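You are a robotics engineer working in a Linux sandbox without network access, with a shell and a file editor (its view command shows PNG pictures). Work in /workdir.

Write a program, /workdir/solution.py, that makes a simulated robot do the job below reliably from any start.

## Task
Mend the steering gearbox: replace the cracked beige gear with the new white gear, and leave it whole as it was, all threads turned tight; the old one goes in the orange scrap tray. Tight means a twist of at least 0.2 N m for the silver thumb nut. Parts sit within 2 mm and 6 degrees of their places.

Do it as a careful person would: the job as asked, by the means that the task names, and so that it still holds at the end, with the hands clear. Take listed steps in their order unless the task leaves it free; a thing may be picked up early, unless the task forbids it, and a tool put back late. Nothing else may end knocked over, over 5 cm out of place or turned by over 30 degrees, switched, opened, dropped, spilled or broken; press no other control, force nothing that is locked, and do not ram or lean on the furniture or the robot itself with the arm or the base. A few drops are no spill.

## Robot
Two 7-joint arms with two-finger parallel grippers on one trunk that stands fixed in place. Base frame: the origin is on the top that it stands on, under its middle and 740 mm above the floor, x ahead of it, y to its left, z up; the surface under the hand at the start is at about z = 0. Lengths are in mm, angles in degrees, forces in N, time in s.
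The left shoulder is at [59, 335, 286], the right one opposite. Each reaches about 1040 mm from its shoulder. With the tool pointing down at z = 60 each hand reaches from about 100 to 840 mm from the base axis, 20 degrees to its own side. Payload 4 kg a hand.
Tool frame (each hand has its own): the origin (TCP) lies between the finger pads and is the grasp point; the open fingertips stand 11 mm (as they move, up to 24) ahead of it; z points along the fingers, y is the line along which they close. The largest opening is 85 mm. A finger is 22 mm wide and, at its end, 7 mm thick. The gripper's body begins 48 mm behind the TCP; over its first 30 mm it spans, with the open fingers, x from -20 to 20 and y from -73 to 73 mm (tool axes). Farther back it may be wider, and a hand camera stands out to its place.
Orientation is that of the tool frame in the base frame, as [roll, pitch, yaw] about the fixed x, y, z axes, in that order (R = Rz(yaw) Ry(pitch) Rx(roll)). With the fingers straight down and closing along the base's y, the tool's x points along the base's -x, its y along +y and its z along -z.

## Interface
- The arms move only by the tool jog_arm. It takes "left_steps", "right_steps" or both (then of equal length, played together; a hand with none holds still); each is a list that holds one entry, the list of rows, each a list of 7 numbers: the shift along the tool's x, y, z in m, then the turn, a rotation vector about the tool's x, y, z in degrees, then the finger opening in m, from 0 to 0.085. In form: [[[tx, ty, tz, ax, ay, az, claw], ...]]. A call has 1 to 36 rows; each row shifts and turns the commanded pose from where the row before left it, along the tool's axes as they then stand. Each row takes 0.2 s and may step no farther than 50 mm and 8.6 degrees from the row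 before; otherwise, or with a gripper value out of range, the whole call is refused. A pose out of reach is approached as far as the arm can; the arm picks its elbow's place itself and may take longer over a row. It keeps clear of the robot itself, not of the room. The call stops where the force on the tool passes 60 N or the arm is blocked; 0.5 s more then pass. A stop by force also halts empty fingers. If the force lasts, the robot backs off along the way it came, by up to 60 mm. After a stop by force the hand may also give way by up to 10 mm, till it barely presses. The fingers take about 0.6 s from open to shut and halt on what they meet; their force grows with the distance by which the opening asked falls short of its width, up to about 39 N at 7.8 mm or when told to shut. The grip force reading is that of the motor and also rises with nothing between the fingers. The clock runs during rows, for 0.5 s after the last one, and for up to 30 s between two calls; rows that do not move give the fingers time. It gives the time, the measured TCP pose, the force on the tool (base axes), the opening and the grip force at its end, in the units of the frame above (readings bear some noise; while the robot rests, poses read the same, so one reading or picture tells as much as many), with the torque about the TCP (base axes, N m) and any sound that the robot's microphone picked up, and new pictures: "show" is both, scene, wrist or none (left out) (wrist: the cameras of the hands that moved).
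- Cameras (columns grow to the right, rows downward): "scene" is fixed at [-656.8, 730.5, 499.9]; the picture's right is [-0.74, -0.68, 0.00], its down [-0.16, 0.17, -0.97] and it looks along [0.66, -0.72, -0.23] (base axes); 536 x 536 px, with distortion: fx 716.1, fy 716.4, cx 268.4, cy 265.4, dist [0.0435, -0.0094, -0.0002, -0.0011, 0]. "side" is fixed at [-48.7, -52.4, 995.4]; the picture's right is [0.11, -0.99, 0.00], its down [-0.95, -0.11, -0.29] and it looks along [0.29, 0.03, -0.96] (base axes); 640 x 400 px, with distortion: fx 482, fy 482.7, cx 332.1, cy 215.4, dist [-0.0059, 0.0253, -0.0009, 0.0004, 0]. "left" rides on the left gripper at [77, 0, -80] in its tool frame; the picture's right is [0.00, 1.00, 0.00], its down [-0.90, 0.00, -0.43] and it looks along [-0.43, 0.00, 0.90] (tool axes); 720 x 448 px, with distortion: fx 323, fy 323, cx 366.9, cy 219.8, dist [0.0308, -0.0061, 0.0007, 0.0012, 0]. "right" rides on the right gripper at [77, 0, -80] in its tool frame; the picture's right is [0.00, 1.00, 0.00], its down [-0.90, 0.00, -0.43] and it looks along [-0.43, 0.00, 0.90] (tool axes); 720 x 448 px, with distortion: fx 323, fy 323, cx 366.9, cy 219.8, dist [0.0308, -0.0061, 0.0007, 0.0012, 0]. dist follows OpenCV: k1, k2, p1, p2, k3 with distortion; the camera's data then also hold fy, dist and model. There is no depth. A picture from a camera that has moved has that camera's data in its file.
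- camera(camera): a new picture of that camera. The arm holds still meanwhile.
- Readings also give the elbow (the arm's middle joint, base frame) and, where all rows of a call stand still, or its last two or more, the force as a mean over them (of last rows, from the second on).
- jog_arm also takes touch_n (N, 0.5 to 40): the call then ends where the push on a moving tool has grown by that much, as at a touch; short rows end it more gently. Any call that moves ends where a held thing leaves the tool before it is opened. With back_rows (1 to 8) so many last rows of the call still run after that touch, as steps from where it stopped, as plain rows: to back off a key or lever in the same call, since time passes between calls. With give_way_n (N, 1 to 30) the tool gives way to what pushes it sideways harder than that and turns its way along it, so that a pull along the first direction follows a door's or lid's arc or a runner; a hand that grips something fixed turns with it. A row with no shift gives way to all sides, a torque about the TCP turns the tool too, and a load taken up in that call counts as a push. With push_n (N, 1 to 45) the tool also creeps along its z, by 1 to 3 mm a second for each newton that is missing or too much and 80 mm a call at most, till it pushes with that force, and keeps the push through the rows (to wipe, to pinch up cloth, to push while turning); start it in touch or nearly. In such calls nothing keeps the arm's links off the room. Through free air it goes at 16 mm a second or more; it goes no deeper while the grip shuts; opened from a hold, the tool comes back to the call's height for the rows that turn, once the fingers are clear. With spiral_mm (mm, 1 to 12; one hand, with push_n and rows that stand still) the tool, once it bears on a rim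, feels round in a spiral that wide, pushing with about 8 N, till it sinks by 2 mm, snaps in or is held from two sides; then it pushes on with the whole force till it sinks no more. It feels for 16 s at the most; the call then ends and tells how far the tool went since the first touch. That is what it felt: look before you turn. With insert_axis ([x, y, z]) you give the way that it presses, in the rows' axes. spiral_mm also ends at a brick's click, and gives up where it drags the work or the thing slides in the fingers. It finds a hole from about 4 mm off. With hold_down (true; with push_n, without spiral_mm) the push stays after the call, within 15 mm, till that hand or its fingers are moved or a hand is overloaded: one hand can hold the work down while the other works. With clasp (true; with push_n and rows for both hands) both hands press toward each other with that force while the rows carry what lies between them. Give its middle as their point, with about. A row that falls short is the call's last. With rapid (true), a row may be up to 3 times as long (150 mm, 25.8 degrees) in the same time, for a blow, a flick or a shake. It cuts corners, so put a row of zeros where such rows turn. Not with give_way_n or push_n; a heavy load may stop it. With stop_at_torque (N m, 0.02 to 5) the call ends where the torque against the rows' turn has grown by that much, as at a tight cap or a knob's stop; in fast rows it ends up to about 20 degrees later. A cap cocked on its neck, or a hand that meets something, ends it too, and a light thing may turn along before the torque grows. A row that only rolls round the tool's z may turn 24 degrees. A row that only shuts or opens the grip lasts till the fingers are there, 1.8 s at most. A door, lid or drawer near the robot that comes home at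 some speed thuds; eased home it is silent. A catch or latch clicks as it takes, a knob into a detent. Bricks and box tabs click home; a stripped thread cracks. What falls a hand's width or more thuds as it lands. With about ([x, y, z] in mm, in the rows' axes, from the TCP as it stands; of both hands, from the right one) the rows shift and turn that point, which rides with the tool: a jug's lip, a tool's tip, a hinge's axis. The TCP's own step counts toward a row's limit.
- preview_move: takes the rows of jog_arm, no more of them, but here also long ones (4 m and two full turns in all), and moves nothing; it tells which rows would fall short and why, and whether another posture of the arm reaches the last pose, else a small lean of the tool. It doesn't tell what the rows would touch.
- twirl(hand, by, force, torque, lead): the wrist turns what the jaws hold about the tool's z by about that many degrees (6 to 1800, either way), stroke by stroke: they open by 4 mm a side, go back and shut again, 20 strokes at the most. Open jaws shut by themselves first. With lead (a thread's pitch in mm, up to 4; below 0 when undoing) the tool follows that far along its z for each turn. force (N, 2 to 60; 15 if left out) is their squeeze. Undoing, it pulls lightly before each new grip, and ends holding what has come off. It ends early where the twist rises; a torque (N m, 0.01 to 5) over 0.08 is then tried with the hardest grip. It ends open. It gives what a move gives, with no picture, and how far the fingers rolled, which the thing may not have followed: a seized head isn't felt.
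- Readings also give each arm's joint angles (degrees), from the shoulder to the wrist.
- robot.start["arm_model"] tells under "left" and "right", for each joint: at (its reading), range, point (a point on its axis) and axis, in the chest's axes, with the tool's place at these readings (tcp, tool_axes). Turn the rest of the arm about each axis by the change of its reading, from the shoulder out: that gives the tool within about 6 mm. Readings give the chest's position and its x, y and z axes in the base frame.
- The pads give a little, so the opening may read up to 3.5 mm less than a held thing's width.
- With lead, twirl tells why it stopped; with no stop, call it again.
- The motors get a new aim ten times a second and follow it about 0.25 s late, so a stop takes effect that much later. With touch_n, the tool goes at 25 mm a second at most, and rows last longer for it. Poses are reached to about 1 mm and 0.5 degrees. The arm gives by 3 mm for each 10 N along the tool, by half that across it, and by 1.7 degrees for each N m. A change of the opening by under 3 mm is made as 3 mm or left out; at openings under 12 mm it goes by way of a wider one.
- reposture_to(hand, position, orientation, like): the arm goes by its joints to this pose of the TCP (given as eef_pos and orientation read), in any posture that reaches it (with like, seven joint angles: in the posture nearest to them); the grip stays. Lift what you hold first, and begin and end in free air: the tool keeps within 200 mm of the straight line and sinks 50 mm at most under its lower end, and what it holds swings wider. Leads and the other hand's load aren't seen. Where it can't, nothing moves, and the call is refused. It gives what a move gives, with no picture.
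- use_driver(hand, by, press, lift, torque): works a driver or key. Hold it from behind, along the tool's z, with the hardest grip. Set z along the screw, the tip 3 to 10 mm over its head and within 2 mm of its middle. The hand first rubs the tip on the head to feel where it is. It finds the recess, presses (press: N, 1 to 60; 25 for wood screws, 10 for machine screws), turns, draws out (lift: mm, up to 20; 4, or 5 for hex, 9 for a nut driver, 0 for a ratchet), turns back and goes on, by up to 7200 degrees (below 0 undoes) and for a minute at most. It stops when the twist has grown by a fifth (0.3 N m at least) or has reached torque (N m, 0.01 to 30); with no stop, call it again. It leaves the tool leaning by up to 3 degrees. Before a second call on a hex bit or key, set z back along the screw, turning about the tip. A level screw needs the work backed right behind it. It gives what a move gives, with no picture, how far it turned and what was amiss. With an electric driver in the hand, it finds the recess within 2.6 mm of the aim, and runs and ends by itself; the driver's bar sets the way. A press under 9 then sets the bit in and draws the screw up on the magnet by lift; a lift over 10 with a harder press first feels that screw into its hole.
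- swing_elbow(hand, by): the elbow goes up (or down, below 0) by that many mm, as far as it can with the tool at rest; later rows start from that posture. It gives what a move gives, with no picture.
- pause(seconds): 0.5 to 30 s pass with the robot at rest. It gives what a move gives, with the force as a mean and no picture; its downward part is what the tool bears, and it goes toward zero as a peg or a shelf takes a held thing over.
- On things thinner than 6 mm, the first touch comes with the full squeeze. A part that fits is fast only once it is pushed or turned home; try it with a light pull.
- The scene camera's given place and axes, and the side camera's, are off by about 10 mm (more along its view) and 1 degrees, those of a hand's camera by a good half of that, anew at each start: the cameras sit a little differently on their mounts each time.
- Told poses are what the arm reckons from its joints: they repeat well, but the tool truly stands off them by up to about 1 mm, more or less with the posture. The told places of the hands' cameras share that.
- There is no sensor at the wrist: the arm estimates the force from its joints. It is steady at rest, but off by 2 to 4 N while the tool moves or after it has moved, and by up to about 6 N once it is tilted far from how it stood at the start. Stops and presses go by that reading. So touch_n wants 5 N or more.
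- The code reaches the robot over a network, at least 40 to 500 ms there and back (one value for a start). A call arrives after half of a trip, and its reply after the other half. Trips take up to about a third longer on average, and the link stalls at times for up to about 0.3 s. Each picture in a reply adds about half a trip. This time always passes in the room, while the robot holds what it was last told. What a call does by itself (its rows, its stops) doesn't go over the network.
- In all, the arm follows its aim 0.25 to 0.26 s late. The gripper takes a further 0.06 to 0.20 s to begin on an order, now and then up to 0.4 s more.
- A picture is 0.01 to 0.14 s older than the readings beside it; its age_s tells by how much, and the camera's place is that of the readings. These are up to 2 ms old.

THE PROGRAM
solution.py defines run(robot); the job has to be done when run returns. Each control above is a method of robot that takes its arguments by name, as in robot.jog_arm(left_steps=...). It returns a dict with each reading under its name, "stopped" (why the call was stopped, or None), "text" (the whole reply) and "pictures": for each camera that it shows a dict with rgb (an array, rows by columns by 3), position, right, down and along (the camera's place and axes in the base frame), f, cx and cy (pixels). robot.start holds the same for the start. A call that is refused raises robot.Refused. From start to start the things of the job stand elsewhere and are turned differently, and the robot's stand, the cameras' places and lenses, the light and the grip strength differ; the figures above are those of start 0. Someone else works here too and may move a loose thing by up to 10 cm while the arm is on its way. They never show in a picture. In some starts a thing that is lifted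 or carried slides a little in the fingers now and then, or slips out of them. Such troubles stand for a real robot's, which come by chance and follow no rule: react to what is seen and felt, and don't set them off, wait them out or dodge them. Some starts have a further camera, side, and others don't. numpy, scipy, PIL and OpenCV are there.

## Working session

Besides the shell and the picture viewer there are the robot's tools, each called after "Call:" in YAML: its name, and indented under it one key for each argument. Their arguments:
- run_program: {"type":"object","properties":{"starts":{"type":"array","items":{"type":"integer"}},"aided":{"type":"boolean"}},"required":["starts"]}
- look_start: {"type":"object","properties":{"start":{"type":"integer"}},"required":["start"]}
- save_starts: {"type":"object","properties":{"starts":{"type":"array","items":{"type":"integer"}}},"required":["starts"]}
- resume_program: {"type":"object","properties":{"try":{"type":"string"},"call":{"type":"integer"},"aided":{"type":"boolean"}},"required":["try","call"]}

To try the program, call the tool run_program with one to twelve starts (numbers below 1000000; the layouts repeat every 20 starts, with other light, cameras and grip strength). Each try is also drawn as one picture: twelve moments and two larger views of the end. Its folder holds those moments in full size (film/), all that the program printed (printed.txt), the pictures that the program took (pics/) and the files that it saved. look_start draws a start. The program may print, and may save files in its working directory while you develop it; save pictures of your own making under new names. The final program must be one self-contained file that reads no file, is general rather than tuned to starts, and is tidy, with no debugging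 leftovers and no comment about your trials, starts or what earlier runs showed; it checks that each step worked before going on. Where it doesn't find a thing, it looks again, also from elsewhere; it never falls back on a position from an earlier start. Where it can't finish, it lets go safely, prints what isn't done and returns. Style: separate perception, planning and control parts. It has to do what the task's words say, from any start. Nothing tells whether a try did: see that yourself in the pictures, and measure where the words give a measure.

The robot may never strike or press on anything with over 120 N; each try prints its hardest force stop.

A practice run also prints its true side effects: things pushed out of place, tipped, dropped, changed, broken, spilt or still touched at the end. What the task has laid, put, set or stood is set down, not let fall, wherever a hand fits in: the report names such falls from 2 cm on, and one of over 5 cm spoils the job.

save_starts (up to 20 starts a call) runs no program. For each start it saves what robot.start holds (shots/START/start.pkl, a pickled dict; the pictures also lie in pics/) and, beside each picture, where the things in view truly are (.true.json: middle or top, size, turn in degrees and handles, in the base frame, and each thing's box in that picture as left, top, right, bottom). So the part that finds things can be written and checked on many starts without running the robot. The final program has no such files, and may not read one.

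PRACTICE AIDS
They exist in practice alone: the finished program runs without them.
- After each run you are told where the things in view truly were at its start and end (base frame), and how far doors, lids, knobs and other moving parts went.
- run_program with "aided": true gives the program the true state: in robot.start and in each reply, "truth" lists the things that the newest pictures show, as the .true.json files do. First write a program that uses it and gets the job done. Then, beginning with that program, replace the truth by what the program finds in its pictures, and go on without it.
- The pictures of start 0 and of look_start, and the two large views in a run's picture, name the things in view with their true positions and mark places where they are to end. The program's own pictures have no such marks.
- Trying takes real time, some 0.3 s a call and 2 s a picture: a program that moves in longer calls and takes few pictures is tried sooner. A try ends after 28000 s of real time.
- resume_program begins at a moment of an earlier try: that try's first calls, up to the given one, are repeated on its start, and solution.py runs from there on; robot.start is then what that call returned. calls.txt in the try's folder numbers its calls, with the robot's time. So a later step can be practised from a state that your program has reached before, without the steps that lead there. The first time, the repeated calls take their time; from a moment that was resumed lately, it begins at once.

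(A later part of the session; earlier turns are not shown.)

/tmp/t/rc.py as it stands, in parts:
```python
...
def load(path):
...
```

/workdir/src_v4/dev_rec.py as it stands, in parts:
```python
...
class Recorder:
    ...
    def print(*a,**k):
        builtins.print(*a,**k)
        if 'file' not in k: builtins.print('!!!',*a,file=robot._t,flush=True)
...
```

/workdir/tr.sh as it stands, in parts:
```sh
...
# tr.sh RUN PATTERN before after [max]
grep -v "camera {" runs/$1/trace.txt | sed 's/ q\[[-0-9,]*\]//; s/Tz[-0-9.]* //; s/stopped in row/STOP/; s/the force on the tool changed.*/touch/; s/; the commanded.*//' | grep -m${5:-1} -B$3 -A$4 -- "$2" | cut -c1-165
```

```bash
cd /workdir; for s in 40 43 44 47; do echo "== $s"; grep -E "DROP|TRUE|lying|closer|pinch|!!!|park .* -?[1-9][0-9]*\.[0-9]* +-?[0-9.]+ *\]" runs/019_start$s/trace.txt | sed 's/array//g; s/  */ /g' | cut -c1-170 | grep -v "park.* 0\. 0\. *\]"; done | head -150
```

```text
== 40
 DROP nut 2 ('nut 2', True) 6 [232.8 61.5 177.1]
!!! Trying to take off the nut 2: dropped on purpose
 TRUE [([180.0, 180.0, 8.0], 0), ([312.0, 125.0, 8.0], 180), ([200.0, -94.0, 108.0], 0)]
 lying nut 2 [233. 61. 0.] 1.86 (([312.4, 125.5, 7.8]), ([ 0.03, -0.01, -1. ]))
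 TRUE [([180.0, 180.0, 8.0], 0), ([312.0, 125.0, 8.0], 180), ([200.0, -94.0, 108.0], 0)]
 closer 1.9 (([312.3, 125.2, 8.5]), ([ 0.01, -0.04, -1. ]))
 pinch right [302.9 128.5 28.5 166.1 -33. 2.3] 12.7 126
!!! Trying to take off the nut 2: the fingers shut to 24.4 mm, not 12.7
 TRUE [([180.0, 180.0, 8.0], 0), ([312.0, 125.0, 8.0], 180), ([200.0, -94.0, 108.0], 0)]
 lying nut 2 [312. 126. 0.] 1.89 (([312.2, 125. , 8. ]), ([ 0.02, -0.02, -1. ]))
 pinch right [304.1 140.3 26.7 117.3 -33. -0.4] 12.7 141
!!! Trying to take off the nut 2: the fingers shut to 0.0 mm, not 12.7
 TRUE [([180.0, 180.0, 8.0], 0), ([315.0, 120.0, 8.0], 180), ([200.0, -94.0, 108.0], 0)]
 lying nut 2 [312. 125. 0.] 1.85 (([314.8, 119.9, 8. ]), ([-0.01, -0.04, -1. ]))
 pinch right [313.9 120.9 27.5 -13.9 22. -2.5] 24.3 146
 park nut 2 [129.5 180.5 22.6 0. -44. 0. ]
 TRUE [([180.0, 180.0, 8.0], 0), ([98.0, 180.0, 8.0], 180), ([200.0, -94.0, 108.0], 0)]
 lying nut 2 [120. 179. 0.] 1.84 (([ 98.8, 180.1, 7.8]), ([-0. , -0.02, -1. ]))
 DROP blue gear ('blue gear', True) 0 [ 259. -579.6 61. ]
!!! Trying to take off the blue gear: dropped on purpose
 TRUE [([259.0, -581.0, 10.0], 0), ([540.0, -530.0, 28.0], 0)]
 lying blue gear [ 259. -580. 0.] 1.84 (([ 259.2, -580.8, 10. ]), ([0., 0., 1.]))
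!!! Trying to put the cracked gear in the tray: the right hand falls short
!!! Backing off: the right hand falls short
 DROP new gear ('new gear', False) 7 [351.7 205.3 164.7]
!!! Trying to fit the new gear: dropped on purpose
 TRUE [([391.0, 252.0, 10.0], 0)]
 lying new gear [352. 205. 0.] 1.66 (([391.1, 253. , 10. ]), ([ 0., -0., 1.]))
 DROP red gear ('red gear', False) 3 [ 338.4 -199.3 146.9]
!!! Trying to fit the red gear: dropped on purpose
 TRUE [([348.0, -269.0, 17.0], 0)]
 lying red gear [ 338. -200. 0.] 1.92 (([ 348.4, -269.2, 17. ]), ([0., 0., 1.]))
 DROP nut 3 ('nut 3', False) 22 [197.2 -94.5 178.5]
!!! Trying to screw nut 3 tight: dropped on purpose
 TRUE [([180.0, 180.0, 8.0], 0), ([98.0, 180.0, 8.0], 180), ([319.0, -193.0, 10.0], 50)]
 lying nut 3 [198. -95. 0.] 1.59 (([ 319.4, -193.3, 9.8]), ([0.23, 0.68, 0.7 ]))
 TRUE [([180.0, 180.0, 8.0], 0), ([98.0, 180.0, 8.0], 180), ([319.0, -193.0, 10.0], 50)]
 closer 1.73 (([ 319. , -193.1, 9.9]), ([0.28, 0.67, 0.69]))
 pinch right [ 321.3 -190. 26.8 70.9 0. 4. ] 24.3 14
 park nut 3 [ 355.8 -407.9 22.5 60. 44. 0. ]
 TRUE [([180.0, 180.0, 8.0], 0), ([98.0, 180.0, 8.0], 180), ([360.0, -402.0, 8.0], 0)]
 lying nut 3 [ 361. -401. 0.] 2.13 (([ 359.6, -402.2, 8. ]), ([ 0., -0., 1.]))
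 pinch right [107.9 181.2 25.4 4. -44. -1.5] 24.3 113
 park nut 2 [348.5 257.1 18.7 15. 64. 0. ]
 TRUE [([180.0, 180.0, 8.0], 0), ([355.0, 259.0, 8.0], 0), ([200.0, -94.0, 108.0], 0)]
 lying nut 2 [360. 260. 0.] 2.05 (([356.3, 257.7, 8. ]), ([ 0., -0., 1.]))
 DROP nut 2 ('nut 2', False) 0 [231.5 62.9 144.6]
!!! Trying to screw nut 2 tight: dropped on purpose
 TRUE [([180.0, 180.0, 8.0], 0), ([232.0, 62.0, 114.0], 0), ([200.0, -94.0, 108.0], 0)]
 lying nut 2 [231. 63. 0.] 1.53 (([232. , 61.7, 114. ]), ([-0.02, 0.05, 1. ]))
!!! Trying to screw nut 2 tight: the nut 2 has fallen onto its seat
 DROP nut 1 ('nut 1', False) 15 [168.1 62.6 177.7]
!!! Trying to screw nut 1 tight: dropped on purpose
 TRUE [([180.0, 122.0, 8.0], 0), ([232.0, 62.0, 108.0], 0), ([200.0, -94.0, 108.0], 0)]
 lying nut 1 [168. 62. 0.] 2.17 (([180.6, 122.2, 8. ]), ([ 0., -0., 1.]))
!!! The gearbox is mended.
== 43
 DROP nut 1 ('nut 1', True) 2 [206.7 78.8 177.6]
!!! Trying to take off the nut 1: dropped on purpose
 TRUE [([359.0, 64.0, 8.0], 0), ([182.0, 212.0, 108.0], 0), ([150.0, 56.0, 108.0], 0)]
 lying nut 1 [207. 79. 0.] 1.2 (([361.2, 62.2, 9.3]), ([-0.29, 0.16, 0.94]))
 TRUE [([359.0, 64.0, 8.0], 0), ([182.0, 212.0, 108.0], 0), ([150.0, 56.0, 108.0], 0)]
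 closer 2.0 (([359.4, 63.5, 8. ]), ([ 0., -0., 1.]))
 DROP nut 2 ('nut 2', True) 4 [239.1 159. 134.1]
!!! Trying to take off the nut 2: dropped on purpose
 TRUE [([359.0, 64.0, 8.0], 0), ([240.0, 125.0, 8.0], 180), ([150.0, 56.0, 108.0], 0)]
 lying nut 2 [239. 159. 0.] 1.9 (([239.3, 125.5, 8.7]), ([ 0.02, -0.01, -1. ]))
 pinch right [243.9 114. 25.6 -66.9 -44. 0.9] 12.7 117
!!! Trying to take off the nut 2: the fingers shut to 24.9 mm, not 12.7
 TRUE [([359.0, 64.0, 8.0], 0), ([240.0, 126.0, 8.0], 180), ([150.0, 56.0, 108.0], 0)]
 lying nut 2 [239. 126. 0.] 1.9 (([239.2, 125.6, 8.7]), ([ 0.02, -0.01, -1. ]))
 pinch right [244.2 116.6 22.4 121.2 55. -1.4] 24.3 118
 park nut 2 [ 318. -252.3 22.3 105. -44. 0. ]
 TRUE [([359.0, 64.0, 8.0], 0), ([313.0, -254.0, 8.0], 0), ([150.0, 56.0, 108.0], 0)]
 lying nut 2 [ 320. -259. 0.] 2.13 (([ 312.7, -254.4, 8. ]), ([0., 0., 1.]))
 DROP nut 3 ('nut 3', True) 2 [280.2 -59.6 39.2]
!!! Trying to take off the nut 3: dropped on purpose
 TRUE [([359.0, 64.0, 8.0], 0), ([313.0, -254.0, 8.0], 0), ([279.0, -60.0, 8.0], 0)]
 lying nut 3 [280. -60. 0.] 2.14 (([278.6, -60.2, 8. ]), ([ 0., -0., 1.]))
 DROP red gear ('red gear', True) 2 [219.7 300.3 34.6]
!!! Trying to take off the red gear: dropped on purpose
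 TRUE [([220.0, 301.0, 17.0], 0)]
 lying red gear [220. 300. -0.] 2.05 (([219.5, 300.4, 17. ]), ([0., 0., 1.]))
 DROP cracked gear ('cracked gear', True) 1 [149.2 61.5 219.2]
!!! Trying to put the cracked gear in the tray: dropped on purpose
 TRUE [([134.0, 87.0, 83.0], 72)]
 lying cracked gear [149. 61. 0.] 1.1 (([133. , 87.2, 85.4]), ([-0.57, -0.75, 0.34]))
 TRUE [([134.0, 87.0, 83.0], 72)]
 closer 1.21 (([134. , 86.4, 84.1]), ([-0.58, -0.75, 0.31]))
 pinch right [139.7 94.1 93.3 53.2 22. -1.3] 55.7 33
 park cracked gear [266.7 9.8 17.6 -60. -44. 0. ]
 TRUE [([260.0, 20.0, 10.0], 0)]
 lying cracked gear [260. 19. 0.] 1.89 (([259.3, 19.4, 10. ]), ([0., 0., 1.]))
 DROP blue gear ('blue gear', False) 5 [ 320.1 -420.3 74.2]
!!! Trying to fit the blue gear: dropped on purpose
 TRUE [([320.0, -419.0, 10.0], 0), ([490.0, -380.0, 28.0], 0)]
 lying blue gear [ 320. -420. 0.] 1.89 (([ 318.7, -419.6, 10. ]), ([ 0., -0., 1.]))
 DROP nut 3 ('nut 3', False) 0 [278.5 -60.4 102. ]
!!! Trying to screw nut 3 tight: dropped on purpose
 TRUE [([359.0, 64.0, 8.0], 0), ([313.0, -254.0, 8.0], 0), ([277.0, -60.0, 8.0], 0)]
 lying nut 3 [278. -60. 0.] 2.18 (([276.3, -59.8, 8. ]), ([ 0., -0., 1.]))
 pinch right [349.2 64.4 28.8 174.8 -11. -0. ] 24.3 21
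 park nut 1 [ 351. -194.7 29.5 150. -12. 0. ]
 TRUE [([360.0, -200.0, 8.0], 0), ([182.0, 212.0, 108.0], 0), ([150.0, 56.0, 108.0], 0)]
 lying nut 1 [ 361. -200. 0.] 2.17 (([ 359.3, -200. , 8. ]), ([ 0., -0., 1.]))
 DROP nut 1 ('nut 1', False) 3 [ 360.2 -199.8 61.7]
!!! Trying to screw nut 1 tight: dropped on purpose
 TRUE [([356.0, -204.0, 8.0], 0), ([182.0, 212.0, 108.0], 0), ([150.0, 56.0, 108.0], 0)]
 lying nut 1 [ 360. -200. 0.] 2.16 (([ 355.1, -203.9, 8. ]), ([0., 0., 1.]))
!!! The gearbox is mended.
== 44
 DROP nut 2 ('nut 2', True) 7 [ 346.5 -352.7 153.8]
!!! Trying to take off the nut 2: dropped on purpose
 TRUE [([440.0, -540.0, 8.0], 0), ([148.0, -419.0, 13.0], 90), ([300.0, -394.0, 108.0], 0)]
 lying nut 2 [ 347. -353. 0.] 0.92 (([ 306.1, -375.1, 125.4]), ([ 0.07, 0.05, -1. ]))
 TRUE [([440.0, -540.0, 8.0], 0), ([148.0, -419.0, 13.0], 90), ([300.0, -394.0, 108.0], 0)]
 closer 0.92 (([ 304.6, -379.2, 126.4]), ([-0.23, -0.1 , 0.97]))
 TRUE [([440.0, -540.0, 8.0], 0), ([148.0, -419.0, 13.0], 90), ([300.0, -394.0, 108.0], 0)]
 lying nut 2 [ 300. -194. 0.] 0.88 (([ 305.8, -196.5, 16.2]), ([ 0.27, -0.37, 0.89]))
 TRUE [([440.0, -540.0, 8.0], 0), ([148.0, -419.0, 13.0], 90), ([300.0, -394.0, 108.0], 0)]
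 closer 0.82 (([ 304.9, -287.9, 112.2]), ([0.77, 0.43, 0.47]))
 TRUE [([440.0, -540.0, 8.0], 0), ([148.0, -419.0, 13.0], 90), ([300.0, -394.0, 108.0], 0)]
 lying nut 2 [ 140. -421. 0.] 1.11 (([ 148.4, -418.4, 12.8]), ([-0.95, -0.31, -0.02]))
 TRUE [([440.0, -540.0, 8.0], 0), ([148.0, -419.0, 13.0], 90), ([300.0, -394.0, 108.0], 0)]
 closer 1.3 (([ 148.1, -418.8, 12.7]), ([-0.95, -0.3 , 0.03]))
 pinch right [ 141.4 -432. 30.9 -181.5 -28. -34.9] 24.3 45
!!! Trying to take off the nut 2: the fingers met something on their way down
 TRUE [([440.0, -540.0, 8.0], 0), ([148.0, -419.0, 13.0], 90), ([300.0, -394.0, 108.0], 0)]
 lying nut 2 [ 156. -416. 0.] 0.98 (([ 146.3, -418.5, 8. ]), ([0., 0., 1.]))
 TRUE [([440.0, -540.0, 8.0], 0), ([148.0, -419.0, 13.0], 90), ([300.0, -394.0, 108.0], 0)]
 closer 1.38 (([ 148.1, -419. , 12.8]), ([-0.95, -0.32, 0.03]))
 pinch right [ 141.6 -432.2 31. -0.6 28.1 34.8] 24.3 54
!!! Trying to take off the nut 2: the fingers met something on their way down
 TRUE [([440.0, -540.0, 8.0], 0), ([148.0, -419.0, 13.0], 90), ([300.0, -394.0, 108.0], 0)]
 lying nut 2 [ 156. -416. 0.] 1.13 (([ 148.4, -418.8, 12.9]), ([-0.95, -0.32, -0.02]))
 TRUE [([440.0, -540.0, 8.0], 0), ([148.0, -419.0, 13.0], 90), ([300.0, -394.0, 108.0], 0)]
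 closer 1.39 (([ 148. , -418.7, 12.5]), ([-0.95, -0.3 , 0.03]))
 pinch right [ 152.1 -428.2 28.1 -183. -27.1 -38.1] 12.7 79
!!! Trying to take off the nut 2: the fingers met something on their way down
 TRUE [([440.0, -540.0, 8.0], 0), ([148.0, -419.0, 13.0], 90), ([300.0, -394.0, 108.0], 0)]
 lying nut 2 [ 156. -416. 0.] 0.99 (([ 146.2, -419.7, 8. ]), ([0., 0., 1.]))
 TRUE [([440.0, -540.0, 8.0], 0), ([148.0, -419.0, 13.0], 90), ([300.0, -394.0, 108.0], 0)]
 closer 1.41 (([ 148.2, -418.8, 12.9]), ([-0.95, -0.31, 0.01]))
 pinch right [ 1.522e+02 -4.275e+02 2.910e+01 -1.000e-01 2.800e+01 3.510e+01] 12.7 92
!!! Trying to take off the nut 2: the fingers met something on their way down
 TRUE [([440.0, -540.0, 8.0], 0), ([148.0, -419.0, 13.0], 90), ([300.0, -394.0, 108.0], 0)]
 lying nut 2 [ 156. -416. 0.] 0.96 (([ 146.3, -418.6, 8. ]), ([0., 0., 1.]))
 TRUE [([440.0, -540.0, 8.0], 0), ([148.0, -419.0, 13.0], 90), ([300.0, -394.0, 108.0], 0)]
 closer 1.31 (([ 148.3, -418.8, 12.8]), ([-0.95, -0.31, 0.01]))
```

```bash
cd /workdir; for s in 44 47; do echo "== $s"; grep -E "DROP|TRUE|lying|closer|pinch|!!!|park .* -?[1-9][0-9]*\.[0-9]* +-?[0-9.]+ *\]" runs/019_start$s/trace.txt | sed 's/array//g; s/  */ /g' | cut -c1-150 | grep -v "park.* 0\. 0\. *\]"; done | tail -n +36 | head -70; cat tr.sh; ./tr.sh 019_start40 "falls short" 7 7 1 | cut -c1-220;  ./tr.sh 019_start44 "falls short" 5 4 1 | cut -c1-220
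```

```text
 TRUE [([440.0, -540.0, 8.0], 0), ([148.0, -419.0, 13.0], 90), ([300.0, -394.0, 108.0], 0)]
 lying nut 2 [ 156. -416. 0.] 0.96 (([ 146.3, -418.6, 8. ]), ([0., 0., 1.]))
 TRUE [([440.0, -540.0, 8.0], 0), ([148.0, -419.0, 13.0], 90), ([300.0, -394.0, 108.0], 0)]
 closer 1.31 (([ 148.3, -418.8, 12.8]), ([-0.95, -0.31, 0.01]))
 pinch right [ 144. -431.6 31.3 -156.7 9.5 -30.9] 24.3 102
 park nut 2 [ 460. -705.1 28.5 45. 64. 0. ]
!!! Trying to take off the nut 2: the right hand stopped in row 5 (right hand): the held thing left the tool; the commanded pose is now the measured o
 TRUE [([440.0, -540.0, 8.0], 0), ([152.0, -388.0, 10.0], 50), ([300.0, -394.0, 108.0], 0)]
 lying nut 2 [ 185. -419. 0.] 1.85 (([ 151. , -388.2, 10.3]), ([ 0.61, -0.33, 0.72]))
 pinch right [ 160.5 -393.5 25.1 -25.6 -33. 2.1] 24.3 16
 park nut 2 [ 157.5 -676.9 27.5 -75. 12. 0. ]
 TRUE [([440.0, -540.0, 8.0], 0), ([158.0, -680.0, 8.0], 0), ([300.0, -394.0, 108.0], 0)]
 lying nut 2 [ 160. -680. 0.] 2.08 (([ 158.1, -679.7, 8. ]), ([ 0., -0., 1.]))
!!! Trying to take off the bridge: the right hand stopped in row 7 (right hand): the held thing left the tool; the commanded pose is now the measured 
 TRUE [([300.0, -315.0, 96.0], 0)]
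 lying bridge [ 301. -315. 0.] 1.93 (([ 300.1, -314.6, 97. ]), ([-0., -0., 1.]))
!!! Trying to take off the bridge: the bridge has fallen onto its seat
!!! Trying to fit the new gear: the right hand falls short
 DROP blue gear ('blue gear', False) 0 [ 299.8 -316.2 134.9]
!!! Trying to fit the blue gear: dropped on purpose
 TRUE [([277.0, -344.0, 82.0], 53)]
 lying blue gear [ 300. -316. 0.] 1.09 (([ 277.9, -342.9, 83.1]), ([-0.79, 0.12, 0.6 ]))
 TRUE [([277.0, -344.0, 82.0], 53)]
 closer 1.28 (([ 277.2, -344.4, 82.1]), ([-0.81, 0.13, 0.57]))
 pinch left [ 272.7 -343.7 87.2 -8.3 11. -0.7] 55.7 39
 park blue gear [280.8 -78.3 17.6 60. -44. 0. ]
 TRUE [([279.0, -80.0, 10.0], 0)]
 lying blue gear [279. -80. 0.] 1.84 (([277.9, -80.2, 10. ]), ([ 0., -0., 1.]))
 DROP nut 3 ('nut 3', False) 11 [ 341.8 -440.1 137.5]
!!! Trying to screw nut 3 tight: dropped on purpose
 TRUE [([440.0, -540.0, 8.0], 0), ([158.0, -680.0, 8.0], 0), ([362.0, -413.0, 8.0], 180)]
 lying nut 3 [ 342. -440. 0.] 1.78 (([ 362.6, -412.5, 8.7]), ([-0.01, 0. , -1. ]))
 pinch right [ 3.681e+02 -4.170e+02 2.410e+01 -4.010e+01 -4.400e+01 -2.000e-01] 24.3 109
 park nut 3 [ 332.3 -113.5 18.7 -45. 64. 0. ]
 TRUE [([440.0, -540.0, 8.0], 0), ([158.0, -680.0, 8.0], 0), ([336.0, -118.0, 8.0], 0)]
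 lying nut 3 [ 340. -119. 0.] 2.04 (([ 336.5, -117.9, 8. ]), ([0., 0., 1.]))
!!! The gearbox is mended.
== 47
 DROP red gear ('red gear', True) 2 [ 319.9 -539.6 52.5]
!!! Trying to take off the red gear: dropped on purpose
 TRUE [([322.0, -539.0, 17.0], 0)]
 lying red gear [ 320. -540. 0.] 1.91 (([ 320.8, -539.8, 17. ]), ([0., 0., 1.]))
 DROP cracked gear ('cracked gear', True) 5 [200.1 20.6 129.7]
!!! Trying to put the cracked gear in the tray: dropped on purpose
 TRUE [([200.0, 21.0, 66.0], 0)]
 lying cracked gear [200. 21. 0.] 1.56 (([199.8, 20.1, 67.4]), ([0.02, 0.04, 1. ]))
!!! Trying to put the cracked gear in the tray: the cracked gear has fallen onto its seat
 DROP blue gear ('blue gear', False) 9 [271.2 -59.3 161.8]
!!! Trying to fit the blue gear: dropped on purpose
 TRUE [([285.0, -133.0, 10.0], 0)]
 lying blue gear [271. -59. 0.] 1.86 (([ 285.4, -133.4, 10. ]), ([ 0., -0., 1.]))
 TRUE [([285.0, -133.0, 10.0], 0)]
 closer 1.77 (([ 284.7, -133.4, 10. ]), ([0., 0., 1.]))
 DROP red gear ('red gear', False) 7 [ 282.8 -201.8 154.7]
!!! Trying to fit the red gear: dropped on purpose
 TRUE [([291.0, -266.0, 17.0], 0)]
 lying red gear [ 283. -202. 0.] 1.91 (([ 290.8, -265.9, 17. ]), ([0., 0., 1.]))
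!!! Trying to fit the red gear: the left hand stopped in row 7 (left hand): the held thing left the tool; the commanded pose is now the measured one
 TRUE [([291.0, -267.0, 17.0], 0)]
 lying red gear [ 291. -267. 0.] 2.0 (([ 291.1, -267.4, 17. ]), ([ 0., -0., 1.]))
 DROP nut 3 ('nut 3', False) 6 [254.9 -9.6 179.1]
!!! Trying to screw nut 3 tight: dropped on purpose
 TRUE [([279.0, 180.0, 8.0], 0), ([219.0, 259.0, 8.0], 0), ([342.0, 54.0, 8.0], 180)]
 lying nut 3 [255. -10. 0.] 1.87 (([342.1, 53.4, 7.9]), ([ 0.02, -0.01, -1. ]))
 TRUE [([279.0, 180.0, 8.0], 0), ([219.0, 259.0, 8.0], 0), ([342.0, 54.0, 8.0], 180)]
 closer 1.87 (([341.9, 53.4, 8.4]), ([ 0. , -0.02, -1. ]))
 pinch right [ 3.413e+02 5.690e+01 2.480e+01 9.990e+01 -3.300e+01 -1.000e-01] 24.3 117
 park nut 3 [357.1 150.3 18.7 75. 64. 0. ]
 TRUE [([279.0, 180.0, 8.0], 0), ([219.0, 259.0, 8.0], 0), ([359.0, 157.0, 8.0], 0)]
 lying nut 3 [360. 160. 0.] 2.08 (([358.9, 156.1, 8. ]), ([ 0., -0., 1.]))
#!/bin/sh
# tr.sh RUN PATTERN before after [max]
grep -v "camera {" runs/$1/trace.txt | sed 's/ q\[[-0-9,]*\]//; s/Tz[-0-9.]* //; s/stopped in row/STOP/; s/the force on the tool changed.*/touch/; s/; the commanded.*//' | grep -m${5:-1} -B$3 -A$4 -- "$2" | cut -c1-165
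#353 931 r n7  p[200.0,21.0,130.3] o[0.0,-0.1,80.8] F[-0.1,1.0,-1.8] w25.5  
#354 933 r n1  p[199.6,20.5,164.4] o[0.0,-0.1,80.8] F[-0.3,0.3,-1.2] w25.5  
    in hand cracked gear 0.6 [ 0.88 -0.23] 0.0
#356 937 r n14  p[234.8,-288.8,300.6] o[-0.2,0.1,0.7] F[0.3,1.0,-2.0] w25.5  
#358 942 r n14  p[197.3,-197.6,370.7] o[0.3,-0.1,100.7] F[-1.0,0.8,-0.1] w25.5  
#360 947 r n13  p[244.1,-251.1,114.7] o[-0.2,13.8,30.0] F[-0.8,-0.5,-0.9] w25.5  
#361 949 r n4  p[230.5,-258.9,63.1] o[-0.7,12.8,29.9] F[-2.1,1.0,28.5] w25.5  
!!! Trying to put the cracked gear in the tray: the right hand falls short
#362 950 r n3  p[240.6,-252.9,103.4] o[0.0,13.9,30.1] F[-0.8,0.5,-2.5] w25.5  
!!! Backing off: the right hand falls short
#363 952 r n3  p[250.5,-246.8,151.6] o[0.0,13.9,30.1] F[0.1,0.7,-0.3] w25.5  
    park cracked gear [ 300.5 -459.9   33.6   15.     0.     0. ]
#364 955 r n6  p[251.0,-247.3,380.0] o[-0.1,13.9,30.1] F[-1.5,-0.3,-2.9] w25.5  
#365 reposture_to {'hand': 'right', 'position': [430.0, -480.0, 380.0], 'orientation': [180.0, 0.0, 0.0], 'like': [-22.06789956241022, 11.697832071425296, 0.0, 79.80
#366 961 r n10  p[299.9,-459.4,107.7] o[-0.2,0.2,14.6] F[0.1,2.1,-2.5] w25.5  
#541 1318 r n1  p[298.8,-592.0,36.2] o[0.0,0.0,-120.1] F[-0.3,0.6,-0.1] w38.4  
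#542 1320 r n4  p[298.5,-591.7,111.7] o[0.0,-0.1,-120.1] F[-0.9,-0.7,0.3] w38.4  
#543 1321 r n2  p[299.3,-591.4,190.2] o[0.0,-0.1,-120.1] F[-0.6,-0.4,0.6] w38.4  
#545 1330 r n36  p[455.3,-351.5,335.6] o[0.2,0.0,-26.2] F[-0.9,0.0,0.8] w38.4  
#546 1333 r n23  p[355.0,-608.9,335.9] o[0.3,0.0,-57.7] F[-0.5,0.1,0.5] w38.4  
!!! Trying to fit the new gear: the right hand falls short
#547 1335 r n2  p[355.4,-608.0,360.9] o[0.2,-0.5,-57.7] F[-1.0,0.5,-0.2] w38.4  
#548 reposture_to {'hand': 'right', 'position': [430.0, -480.0, 380.0], 'orientation': [180.0, 0.0, 0.0], 'like': [-22.06789956241022, 11.697832071425296, 0.0, 79.80
#549 1348 r n19  p[-96.6,-720.1,334.7] o[-0.1,0.5,-111.6] F[-0.6,-0.6,0.7] w38.4  
#550 1349 l n1  p[-86.9,723.0,334.2] o[0.1,0.2,110.4] F[0.1,1.0,0.8] w37.6  
```

```bash
cd /workdir; grep -E "^#(35[3-9]|36[0-9]|37[0-9]|38[0-9]|39[0-9]) " runs/019_start40/trace.txt | grep -v camera | cut -c1-190 | head -34; echo; grep -E "^#(54[0-9]) " runs/019_start44/trace.txt | grep -v camera| cut -c1-190; python3 - <<'E'
import pickle
f=open('runs/019_start40/log.pkl','rb')
for i in range(363):
    n,k,r=pickle.load(f)
    if i in (360,361,362): print(i,r['text'][:900],'\n')
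E
```

```text
#353 931 r n7  p[200.0,21.0,130.3] o[0.0,-0.1,80.8] F[-0.1,1.0,-1.8] Tz0.02 w25.5 q[42,28,-35,114,22,45,-10]  
#354 933 r n1  p[199.6,20.5,164.4] o[0.0,-0.1,80.8] F[-0.3,0.3,-1.2] Tz-0.08 w25.5 q[40,24,-37,111,19,51,-6]  
#356 937 r n14  p[234.8,-288.8,300.6] o[-0.2,0.1,0.7] F[0.3,1.0,-2.0] Tz0.06 w25.5 q[-1,-17,-10,121,-3,76,-6]  
#358 942 r n14  p[197.3,-197.6,370.7] o[0.3,-0.1,100.7] F[-1.0,0.8,-0.1] Tz0.14 w25.5 q[29,-17,-9,108,-3,89,63]  
#360 947 r n13  p[244.1,-251.1,114.7] o[-0.2,13.8,30.0] F[-0.8,-0.5,-0.9] Tz0.26 w25.5 q[18,17,-9,134,5,43,-1]  
#361 949 r n4  p[230.5,-258.9,63.1] o[-0.7,12.8,29.9] F[-2.1,1.0,28.5] Tz0.21 w25.5 q[20,25,-6,141,9,28,-5]  
#362 950 r n3  p[240.6,-252.9,103.4] o[0.0,13.9,30.1] F[-0.8,0.5,-2.5] Tz0.01 w25.5 q[18,19,-9,135,6,40,-1]  
#363 952 r n3  p[250.5,-246.8,151.6] o[0.0,13.9,30.1] F[0.1,0.7,-0.3] Tz0.05 w25.5 q[17,12,-10,129,4,53,1]  
#364 955 r n6  p[251.0,-247.3,380.0] o[-0.1,13.9,30.1] F[-1.5,-0.3,-2.9] Tz-0.01 w25.5 q[15,-4,-9,99,1,99,6]  
#365 reposture_to {'hand': 'right', 'position': [430.0, -480.0, 380.0], 'orientation': [180.0, 0.0, 0.0], 'like': [-22.06789956241022, 11.697832071425296, 0.0, 79.80882520237782, 0.0, 88.493
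#366 961 r n10  p[299.9,-459.4,107.7] o[-0.2,0.2,14.6] F[0.1,2.1,-2.5] Tz0.21 w25.5 q[-28,16,1,134,0,30,43]  
#367 963 r n4  p[301.3,-460.0,45.3] o[0.2,-0.2,15.1] F[-0.9,-1.2,0.1] Tz0.29 w25.5 q[-29,28,0,138,0,15,44]  
#368 965 r n6 {'touch_n': 7.0} p[302.2,-459.7,36.7] o[0.0,-0.2,15.2] F[-1.7,0.5,-2.3] Tz0.15 w25.5 q[-29,29,0,138,0,12,44] stopped in row 5 (right hand): the force on the tool changed by as 
#369 966 r n1  p[301.6,-460.2,36.9] o[0.0,-0.2,15.2] F[0.0,0.4,-1.7] Tz0.1 w38.4 q[-29,29,0,138,0,12,44]  
#370 968 r n4  p[300.9,-460.1,112.7] o[-0.1,-0.3,15.2] F[0.0,-0.1,-1.6] Tz0.17 w38.4 q[-29,15,0,134,0,31,44]  
#372 971 r n5  p[301.3,-460.7,108.6] o[-0.1,0.0,-17.3] F[0.8,1.1,-0.2] Tz0.23 w38.4 q[-22,16,8,134,-4,30,16]  
#374 973 r n2  p[300.5,-460.8,46.7] o[-0.1,0.1,-17.1] F[0.1,0.6,0.7] Tz0.27 w38.4 q[-25,27,5,138,-8,15,19]  
#375 974 r n1  p[301.6,-460.4,48.3] o[-0.1,-0.1,-17.6] F[-0.2,-1.1,-0.7] Tz0.18 w38.4 q[-25,27,5,138,-8,15,19]  
#376 975 r n1  p[301.3,-460.2,46.8] o[-0.1,0.0,-17.6] F[0.5,1.4,-0.5] Tz0.24 w38.4 q[-25,27,5,138,-8,15,19]  
#377 976 r n1  p[301.3,-461.3,48.2] o[0.1,0.4,-17.1] F[-0.6,-0.5,-1.1] Tz0.23 w38.4 q[-26,27,4,137,-7,16,20]  
#378 978 r n1  p[300.8,-461.1,47.0] o[0.3,-0.3,-17.1] F[-1.2,0.9,0.4] Tz0.28 w38.4 q[-26,27,4,138,-8,15,20]  
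#379 979 r n4 {'touch_n': 7.0} p[301.2,-461.0,33.7] o[-0.1,0.0,-17.6] F[-0.2,-0.2,-1.2] Tz0.28 w38.4 q[-26,30,4,138,-8,12,20]  
#380 980 r n1  p[301.2,-461.0,33.9] o[-0.1,0.0,-17.6] F[-0.3,-0.1,-1.2] Tz0.28 w38.4 q[-26,30,4,138,-8,12,20]  
#381 982 r n1  p[301.2,-460.9,34.0] o[-0.1,0.0,-17.1] F[-0.7,0.8,0.1] Tz0.26 w25.5 q[-26,30,4,138,-8,12,20]  
#382 984 r n7  p[301.0,-460.2,73.6] o[-0.2,0.0,-17.1] F[1.1,-1.4,-3.0] Tz-0.05 w25.5 q[-23,22,6,137,-6,22,18]  
#383 986 r n1  p[301.4,-461.1,108.3] o[0.2,0.2,-17.2] F[0.4,0.5,-1.0] Tz0.05 w25.5 q[-22,16,8,134,-5,30,17]  
#385 989 r n8  p[229.3,-273.3,300.4] o[0.1,-0.2,2.8] F[-0.5,-0.8,-0.5] Tz0.19 w25.5 q[1,-18,-12,122,-4,76,-8]  
#387 993 r n6  p[239.8,-255.9,114.6] o[0.1,13.9,14.7] F[-0.6,0.4,0.7] Tz0.08 w25.5 q[7,17,-16,135,4,43,-11]  
#388 994 r n4  p[224.6,-260.5,54.6] o[0.1,14.0,15.2] F[-1.0,-0.3,-2.1] Tz0.21 w25.5 q[11,27,-12,141,9,26,-16]  
#389 997 r n6 {'touch_n': 7.0} p[221.4,-261.7,40.7] o[0.0,13.9,15.0] F[0.1,1.3,-0.8] Tz0.21 w25.5 q[12,30,-11,142,10,22,-17] stopped in row 6 (right hand): the force on the tool changed by a
#390 998 r n1  p[221.2,-261.7,40.8] o[0.0,13.9,15.0] F[0.2,1.1,-0.4] Tz0.21 w38.4 q[12,30,-11,143,10,22,-17]  
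#391 1000 r n4  p[239.0,-256.9,113.2] o[0.0,13.8,15.0] F[-1.1,0.7,-1.4] Tz0.1 w38.4 q[7,17,-16,135,4,42,-11]  
#392 1001 r n2  p[240.0,-263.9,190.2] o[0.0,0.1,15.1] F[-0.3,0.6,-0.9] Tz0.1 w38.4 q[2,-6,-16,136,-2,50,-1]  
#394 1008 r n18  p[187.7,267.2,106.3] o[-0.4,0.4,27.3] F[-0.1,1.1,-2.6] Tz0.18 w38.4 q[67,54,-24,63,20,68,-63]  

#540 1317 r n6 {'touch_n': 7.0} p[298.9,-592.0,36.3] o[0.0,0.0,-120.0] F[-0.5,0.7,1.0] Tz-0.05 w25.6 q[-60,35,-17,123,24,25,-96] stopped in row 6 (right hand): the force on the tool changed 
#541 1318 r n1  p[298.8,-592.0,36.2] o[0.0,0.0,-120.1] F[-0.3,0.6,-0.1] Tz-0.04 w38.4 q[-60,35,-17,123,24,25,-96]  
#542 1320 r n4  p[298.5,-591.7,111.7] o[0.0,-0.1,-120.1] F[-0.9,-0.7,0.3] Tz-0.16 w38.4 q[-66,25,-24,119,16,38,-89]  
#543 1321 r n2  p[299.3,-591.4,190.2] o[0.0,-0.1,-120.1] F[-0.6,-0.4,0.6] Tz-0.12 w38.4 q[-71,17,-29,112,10,53,-84]  
#545 1330 r n36  p[455.3,-351.5,335.6] o[0.2,0.0,-26.2] F[-0.9,0.0,0.8] Tz-0.1 w38.4 q[-136,-27,-102,86,-26,88,7]  
#546 1333 r n23  p[355.0,-608.9,335.9] o[0.3,0.0,-57.7] F[-0.5,0.1,0.5] Tz-0.02 w38.4 q[-176,-38,-87,85,-38,96,27]  
#547 1335 r n2  p[355.4,-608.0,360.9] o[0.2,-0.5,-57.7] F[-1.0,0.5,-0.2] Tz-0.19 w38.4 q[-176,-34,-89,81,-35,97,23]  
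#548 reposture_to {'hand': 'right', 'position': [430.0, -480.0, 380.0], 'orientation': [180.0, 0.0, 0.0], 'like': [-22.06789956241022, 11.697832071425296, 0.0, 79.80882520237782, 0.0, 88.493
#549 1348 r n19  p[-96.6,-720.1,334.7] o[-0.1,0.5,-111.6] F[-0.6,-0.6,0.7] Tz-0.08 w38.4 q[-78,18,48,84,-13,84,14]  
360 t: 946.9
left_eef_pos: [-89.4, 723.0, 332.5]
left_orientation: [-180.0, 0.3, 110.9]
left_ft_force: [-1.5, 0.4, -0.5]
left_wrist_torque: [-0.17, -0.06, -0.04]
left_gripper_width: 85.1
left_grip_force: 0.0
left_joint angles: [-74.7, 19.1, 51.5, 85.0, -14.9, 83.3, 15.6]
left_elbow: [90.0, 469.9, 681.9]
right_eef_pos: [244.1, -251.1, 114.7]
right_orientation: [179.8, 13.8, 30.0]
right_ft_force: [-0.8, -0.5, -0.9]
right_wrist_torque: [0.22, 0.04, 0.26]
right_gripper_width: 25.5
right_grip_force: 53.7
right_joint angles: [17.6, 16.9, -8.9, 133.9, 5.2, 43.3, -0.7]
right_elbow: [178.0, -298.0, 688.9]
right joints allow a turn about the tool's z of: [290.0, -270.0]
chest position: [-0.2, -0.1, 285.9]
chest axes: [[1.0, 0.0, 0.0], [0.0, 1.0, 0.0], [0.0, 0.0, 1.0]] 

361 t: 948.7
left_eef_pos: [-89.5, 723.1, 332.3]
left_orientation: [179.9, 0.3, 110.9]
left_ft_force: [-1.2, 0.5, -0.6]
left_wrist_torque: [-0.19, -0.03, -0.02]
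left_gripper_width: 85.1
left_grip_force: 0.0
left_joint angles: [-74.7, 19.1, 51.5, 85.0, -15.0, 83.3, 15.6]
left_elbow: [90.0, 469.9, 681.9]
right_eef_pos: [230.5, -258.9, 63.1]
right_orientation: [179.3, 12.8, 29.9]
right_ft_force: [-2.1, 1.0, 28.5]
right_wrist_torque: [0.15, -0.36, 0.21]
right_gripper_width: 25.5
right_grip_force: 53.8
right_joint angles: [20.3, 24.7, -6.3, 140.9, 9.0, 27.6, -4.7]
right_elbow: [225.9, -274.2, 668.0]
right joints allow a turn about the tool's z of: [290.0, -280.0]
chest position: [-0.3, -0.0, 285.9]
chest axes: [[1.0, 0.0, 0.0002], [0.0, 1.0, -0.0002], [-0.0002, 0.0002, 1.0]] 

362 t: 950.3
left_eef_pos: [-89.4, 723.0, 332.6]
left_orientation: [179.9, 0.2, 110.9]
left_ft_force: [-1.4, 0.2, -0.2]
left_wrist_torque: [-0.13, -0.06, -0.01]
left_gripper_width: 85.1
left_grip_force: 0.1
left_joint angles: [-74.7, 19.1, 51.5, 85.0, -14.9, 83.3, 15.6]
left_elbow: [90.1, 468.9, 681.9]
right_eef_pos: [240.6, -252.9, 103.4]
right_orientation: [180.0, 13.9, 30.1]
right_ft_force: [-0.8, 0.5, -2.5]
right_wrist_torque: [0.09, -0.06, 0.01]
right_gripper_width: 25.5
right_grip_force: 53.8
right_joint angles: [17.5, 18.6, -9.0, 135.3, 5.8, 40.3, -1.2]
right_elbow: [189.1, -294.9, 685.1]
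right joints allow a turn about the tool's z of: [290.0, -270.0]
chest position: [-0.2, -0.1, 285.9]
chest axes: [[1.0, 0.0, 0.0], [0.0, 1.0, 0.0], [0.0, 0.0, 1.0]] 
```

```bash
cd /workdir && ls && cp -r src src_v5 && cat build.sh && wc -l src/*.py
```

```text
build.sh
c0.npy
core.py
devlib.py
e1.py
e2.py
e3.py
e4.py
e5.py
e6.py
e7.py
fake.py
fk.py
g1.py
g2.py
g3.py
g4.py
mk.sh
mont.py
pics
rec.py
runs
shots
solution.py
src
src_v1
src_v2
src_v3
src_v4
start0
state.pkl
summ.py
tr.sh
v
vis0.py
#!/bin/sh
cd /workdir
for f in src/p0_model.py src/p1_perception.py src/p1b_tumbled.py src/p2_planning.py src/p3_control.py src/p4_job.py; do python3 -c "import sys;print(open('$f').read().strip()+'\n\n')"; done > core.py
cat core.py src/dev_rec.py > solution.py
python3 -c "import core"
    45 src/dev_collect.py
    53 src/dev_drop.py
    49 src/dev_drop2.py
    34 src/dev_rec.py
    21 src/dev_resume.py
   210 src/p0_model.py
   339 src/p1_perception.py
   323 src/p1b_tumbled.py
   601 src/p2_planning.py
   169 src/p3_control.py
   667 src/p4_job.py
  2511 total
```

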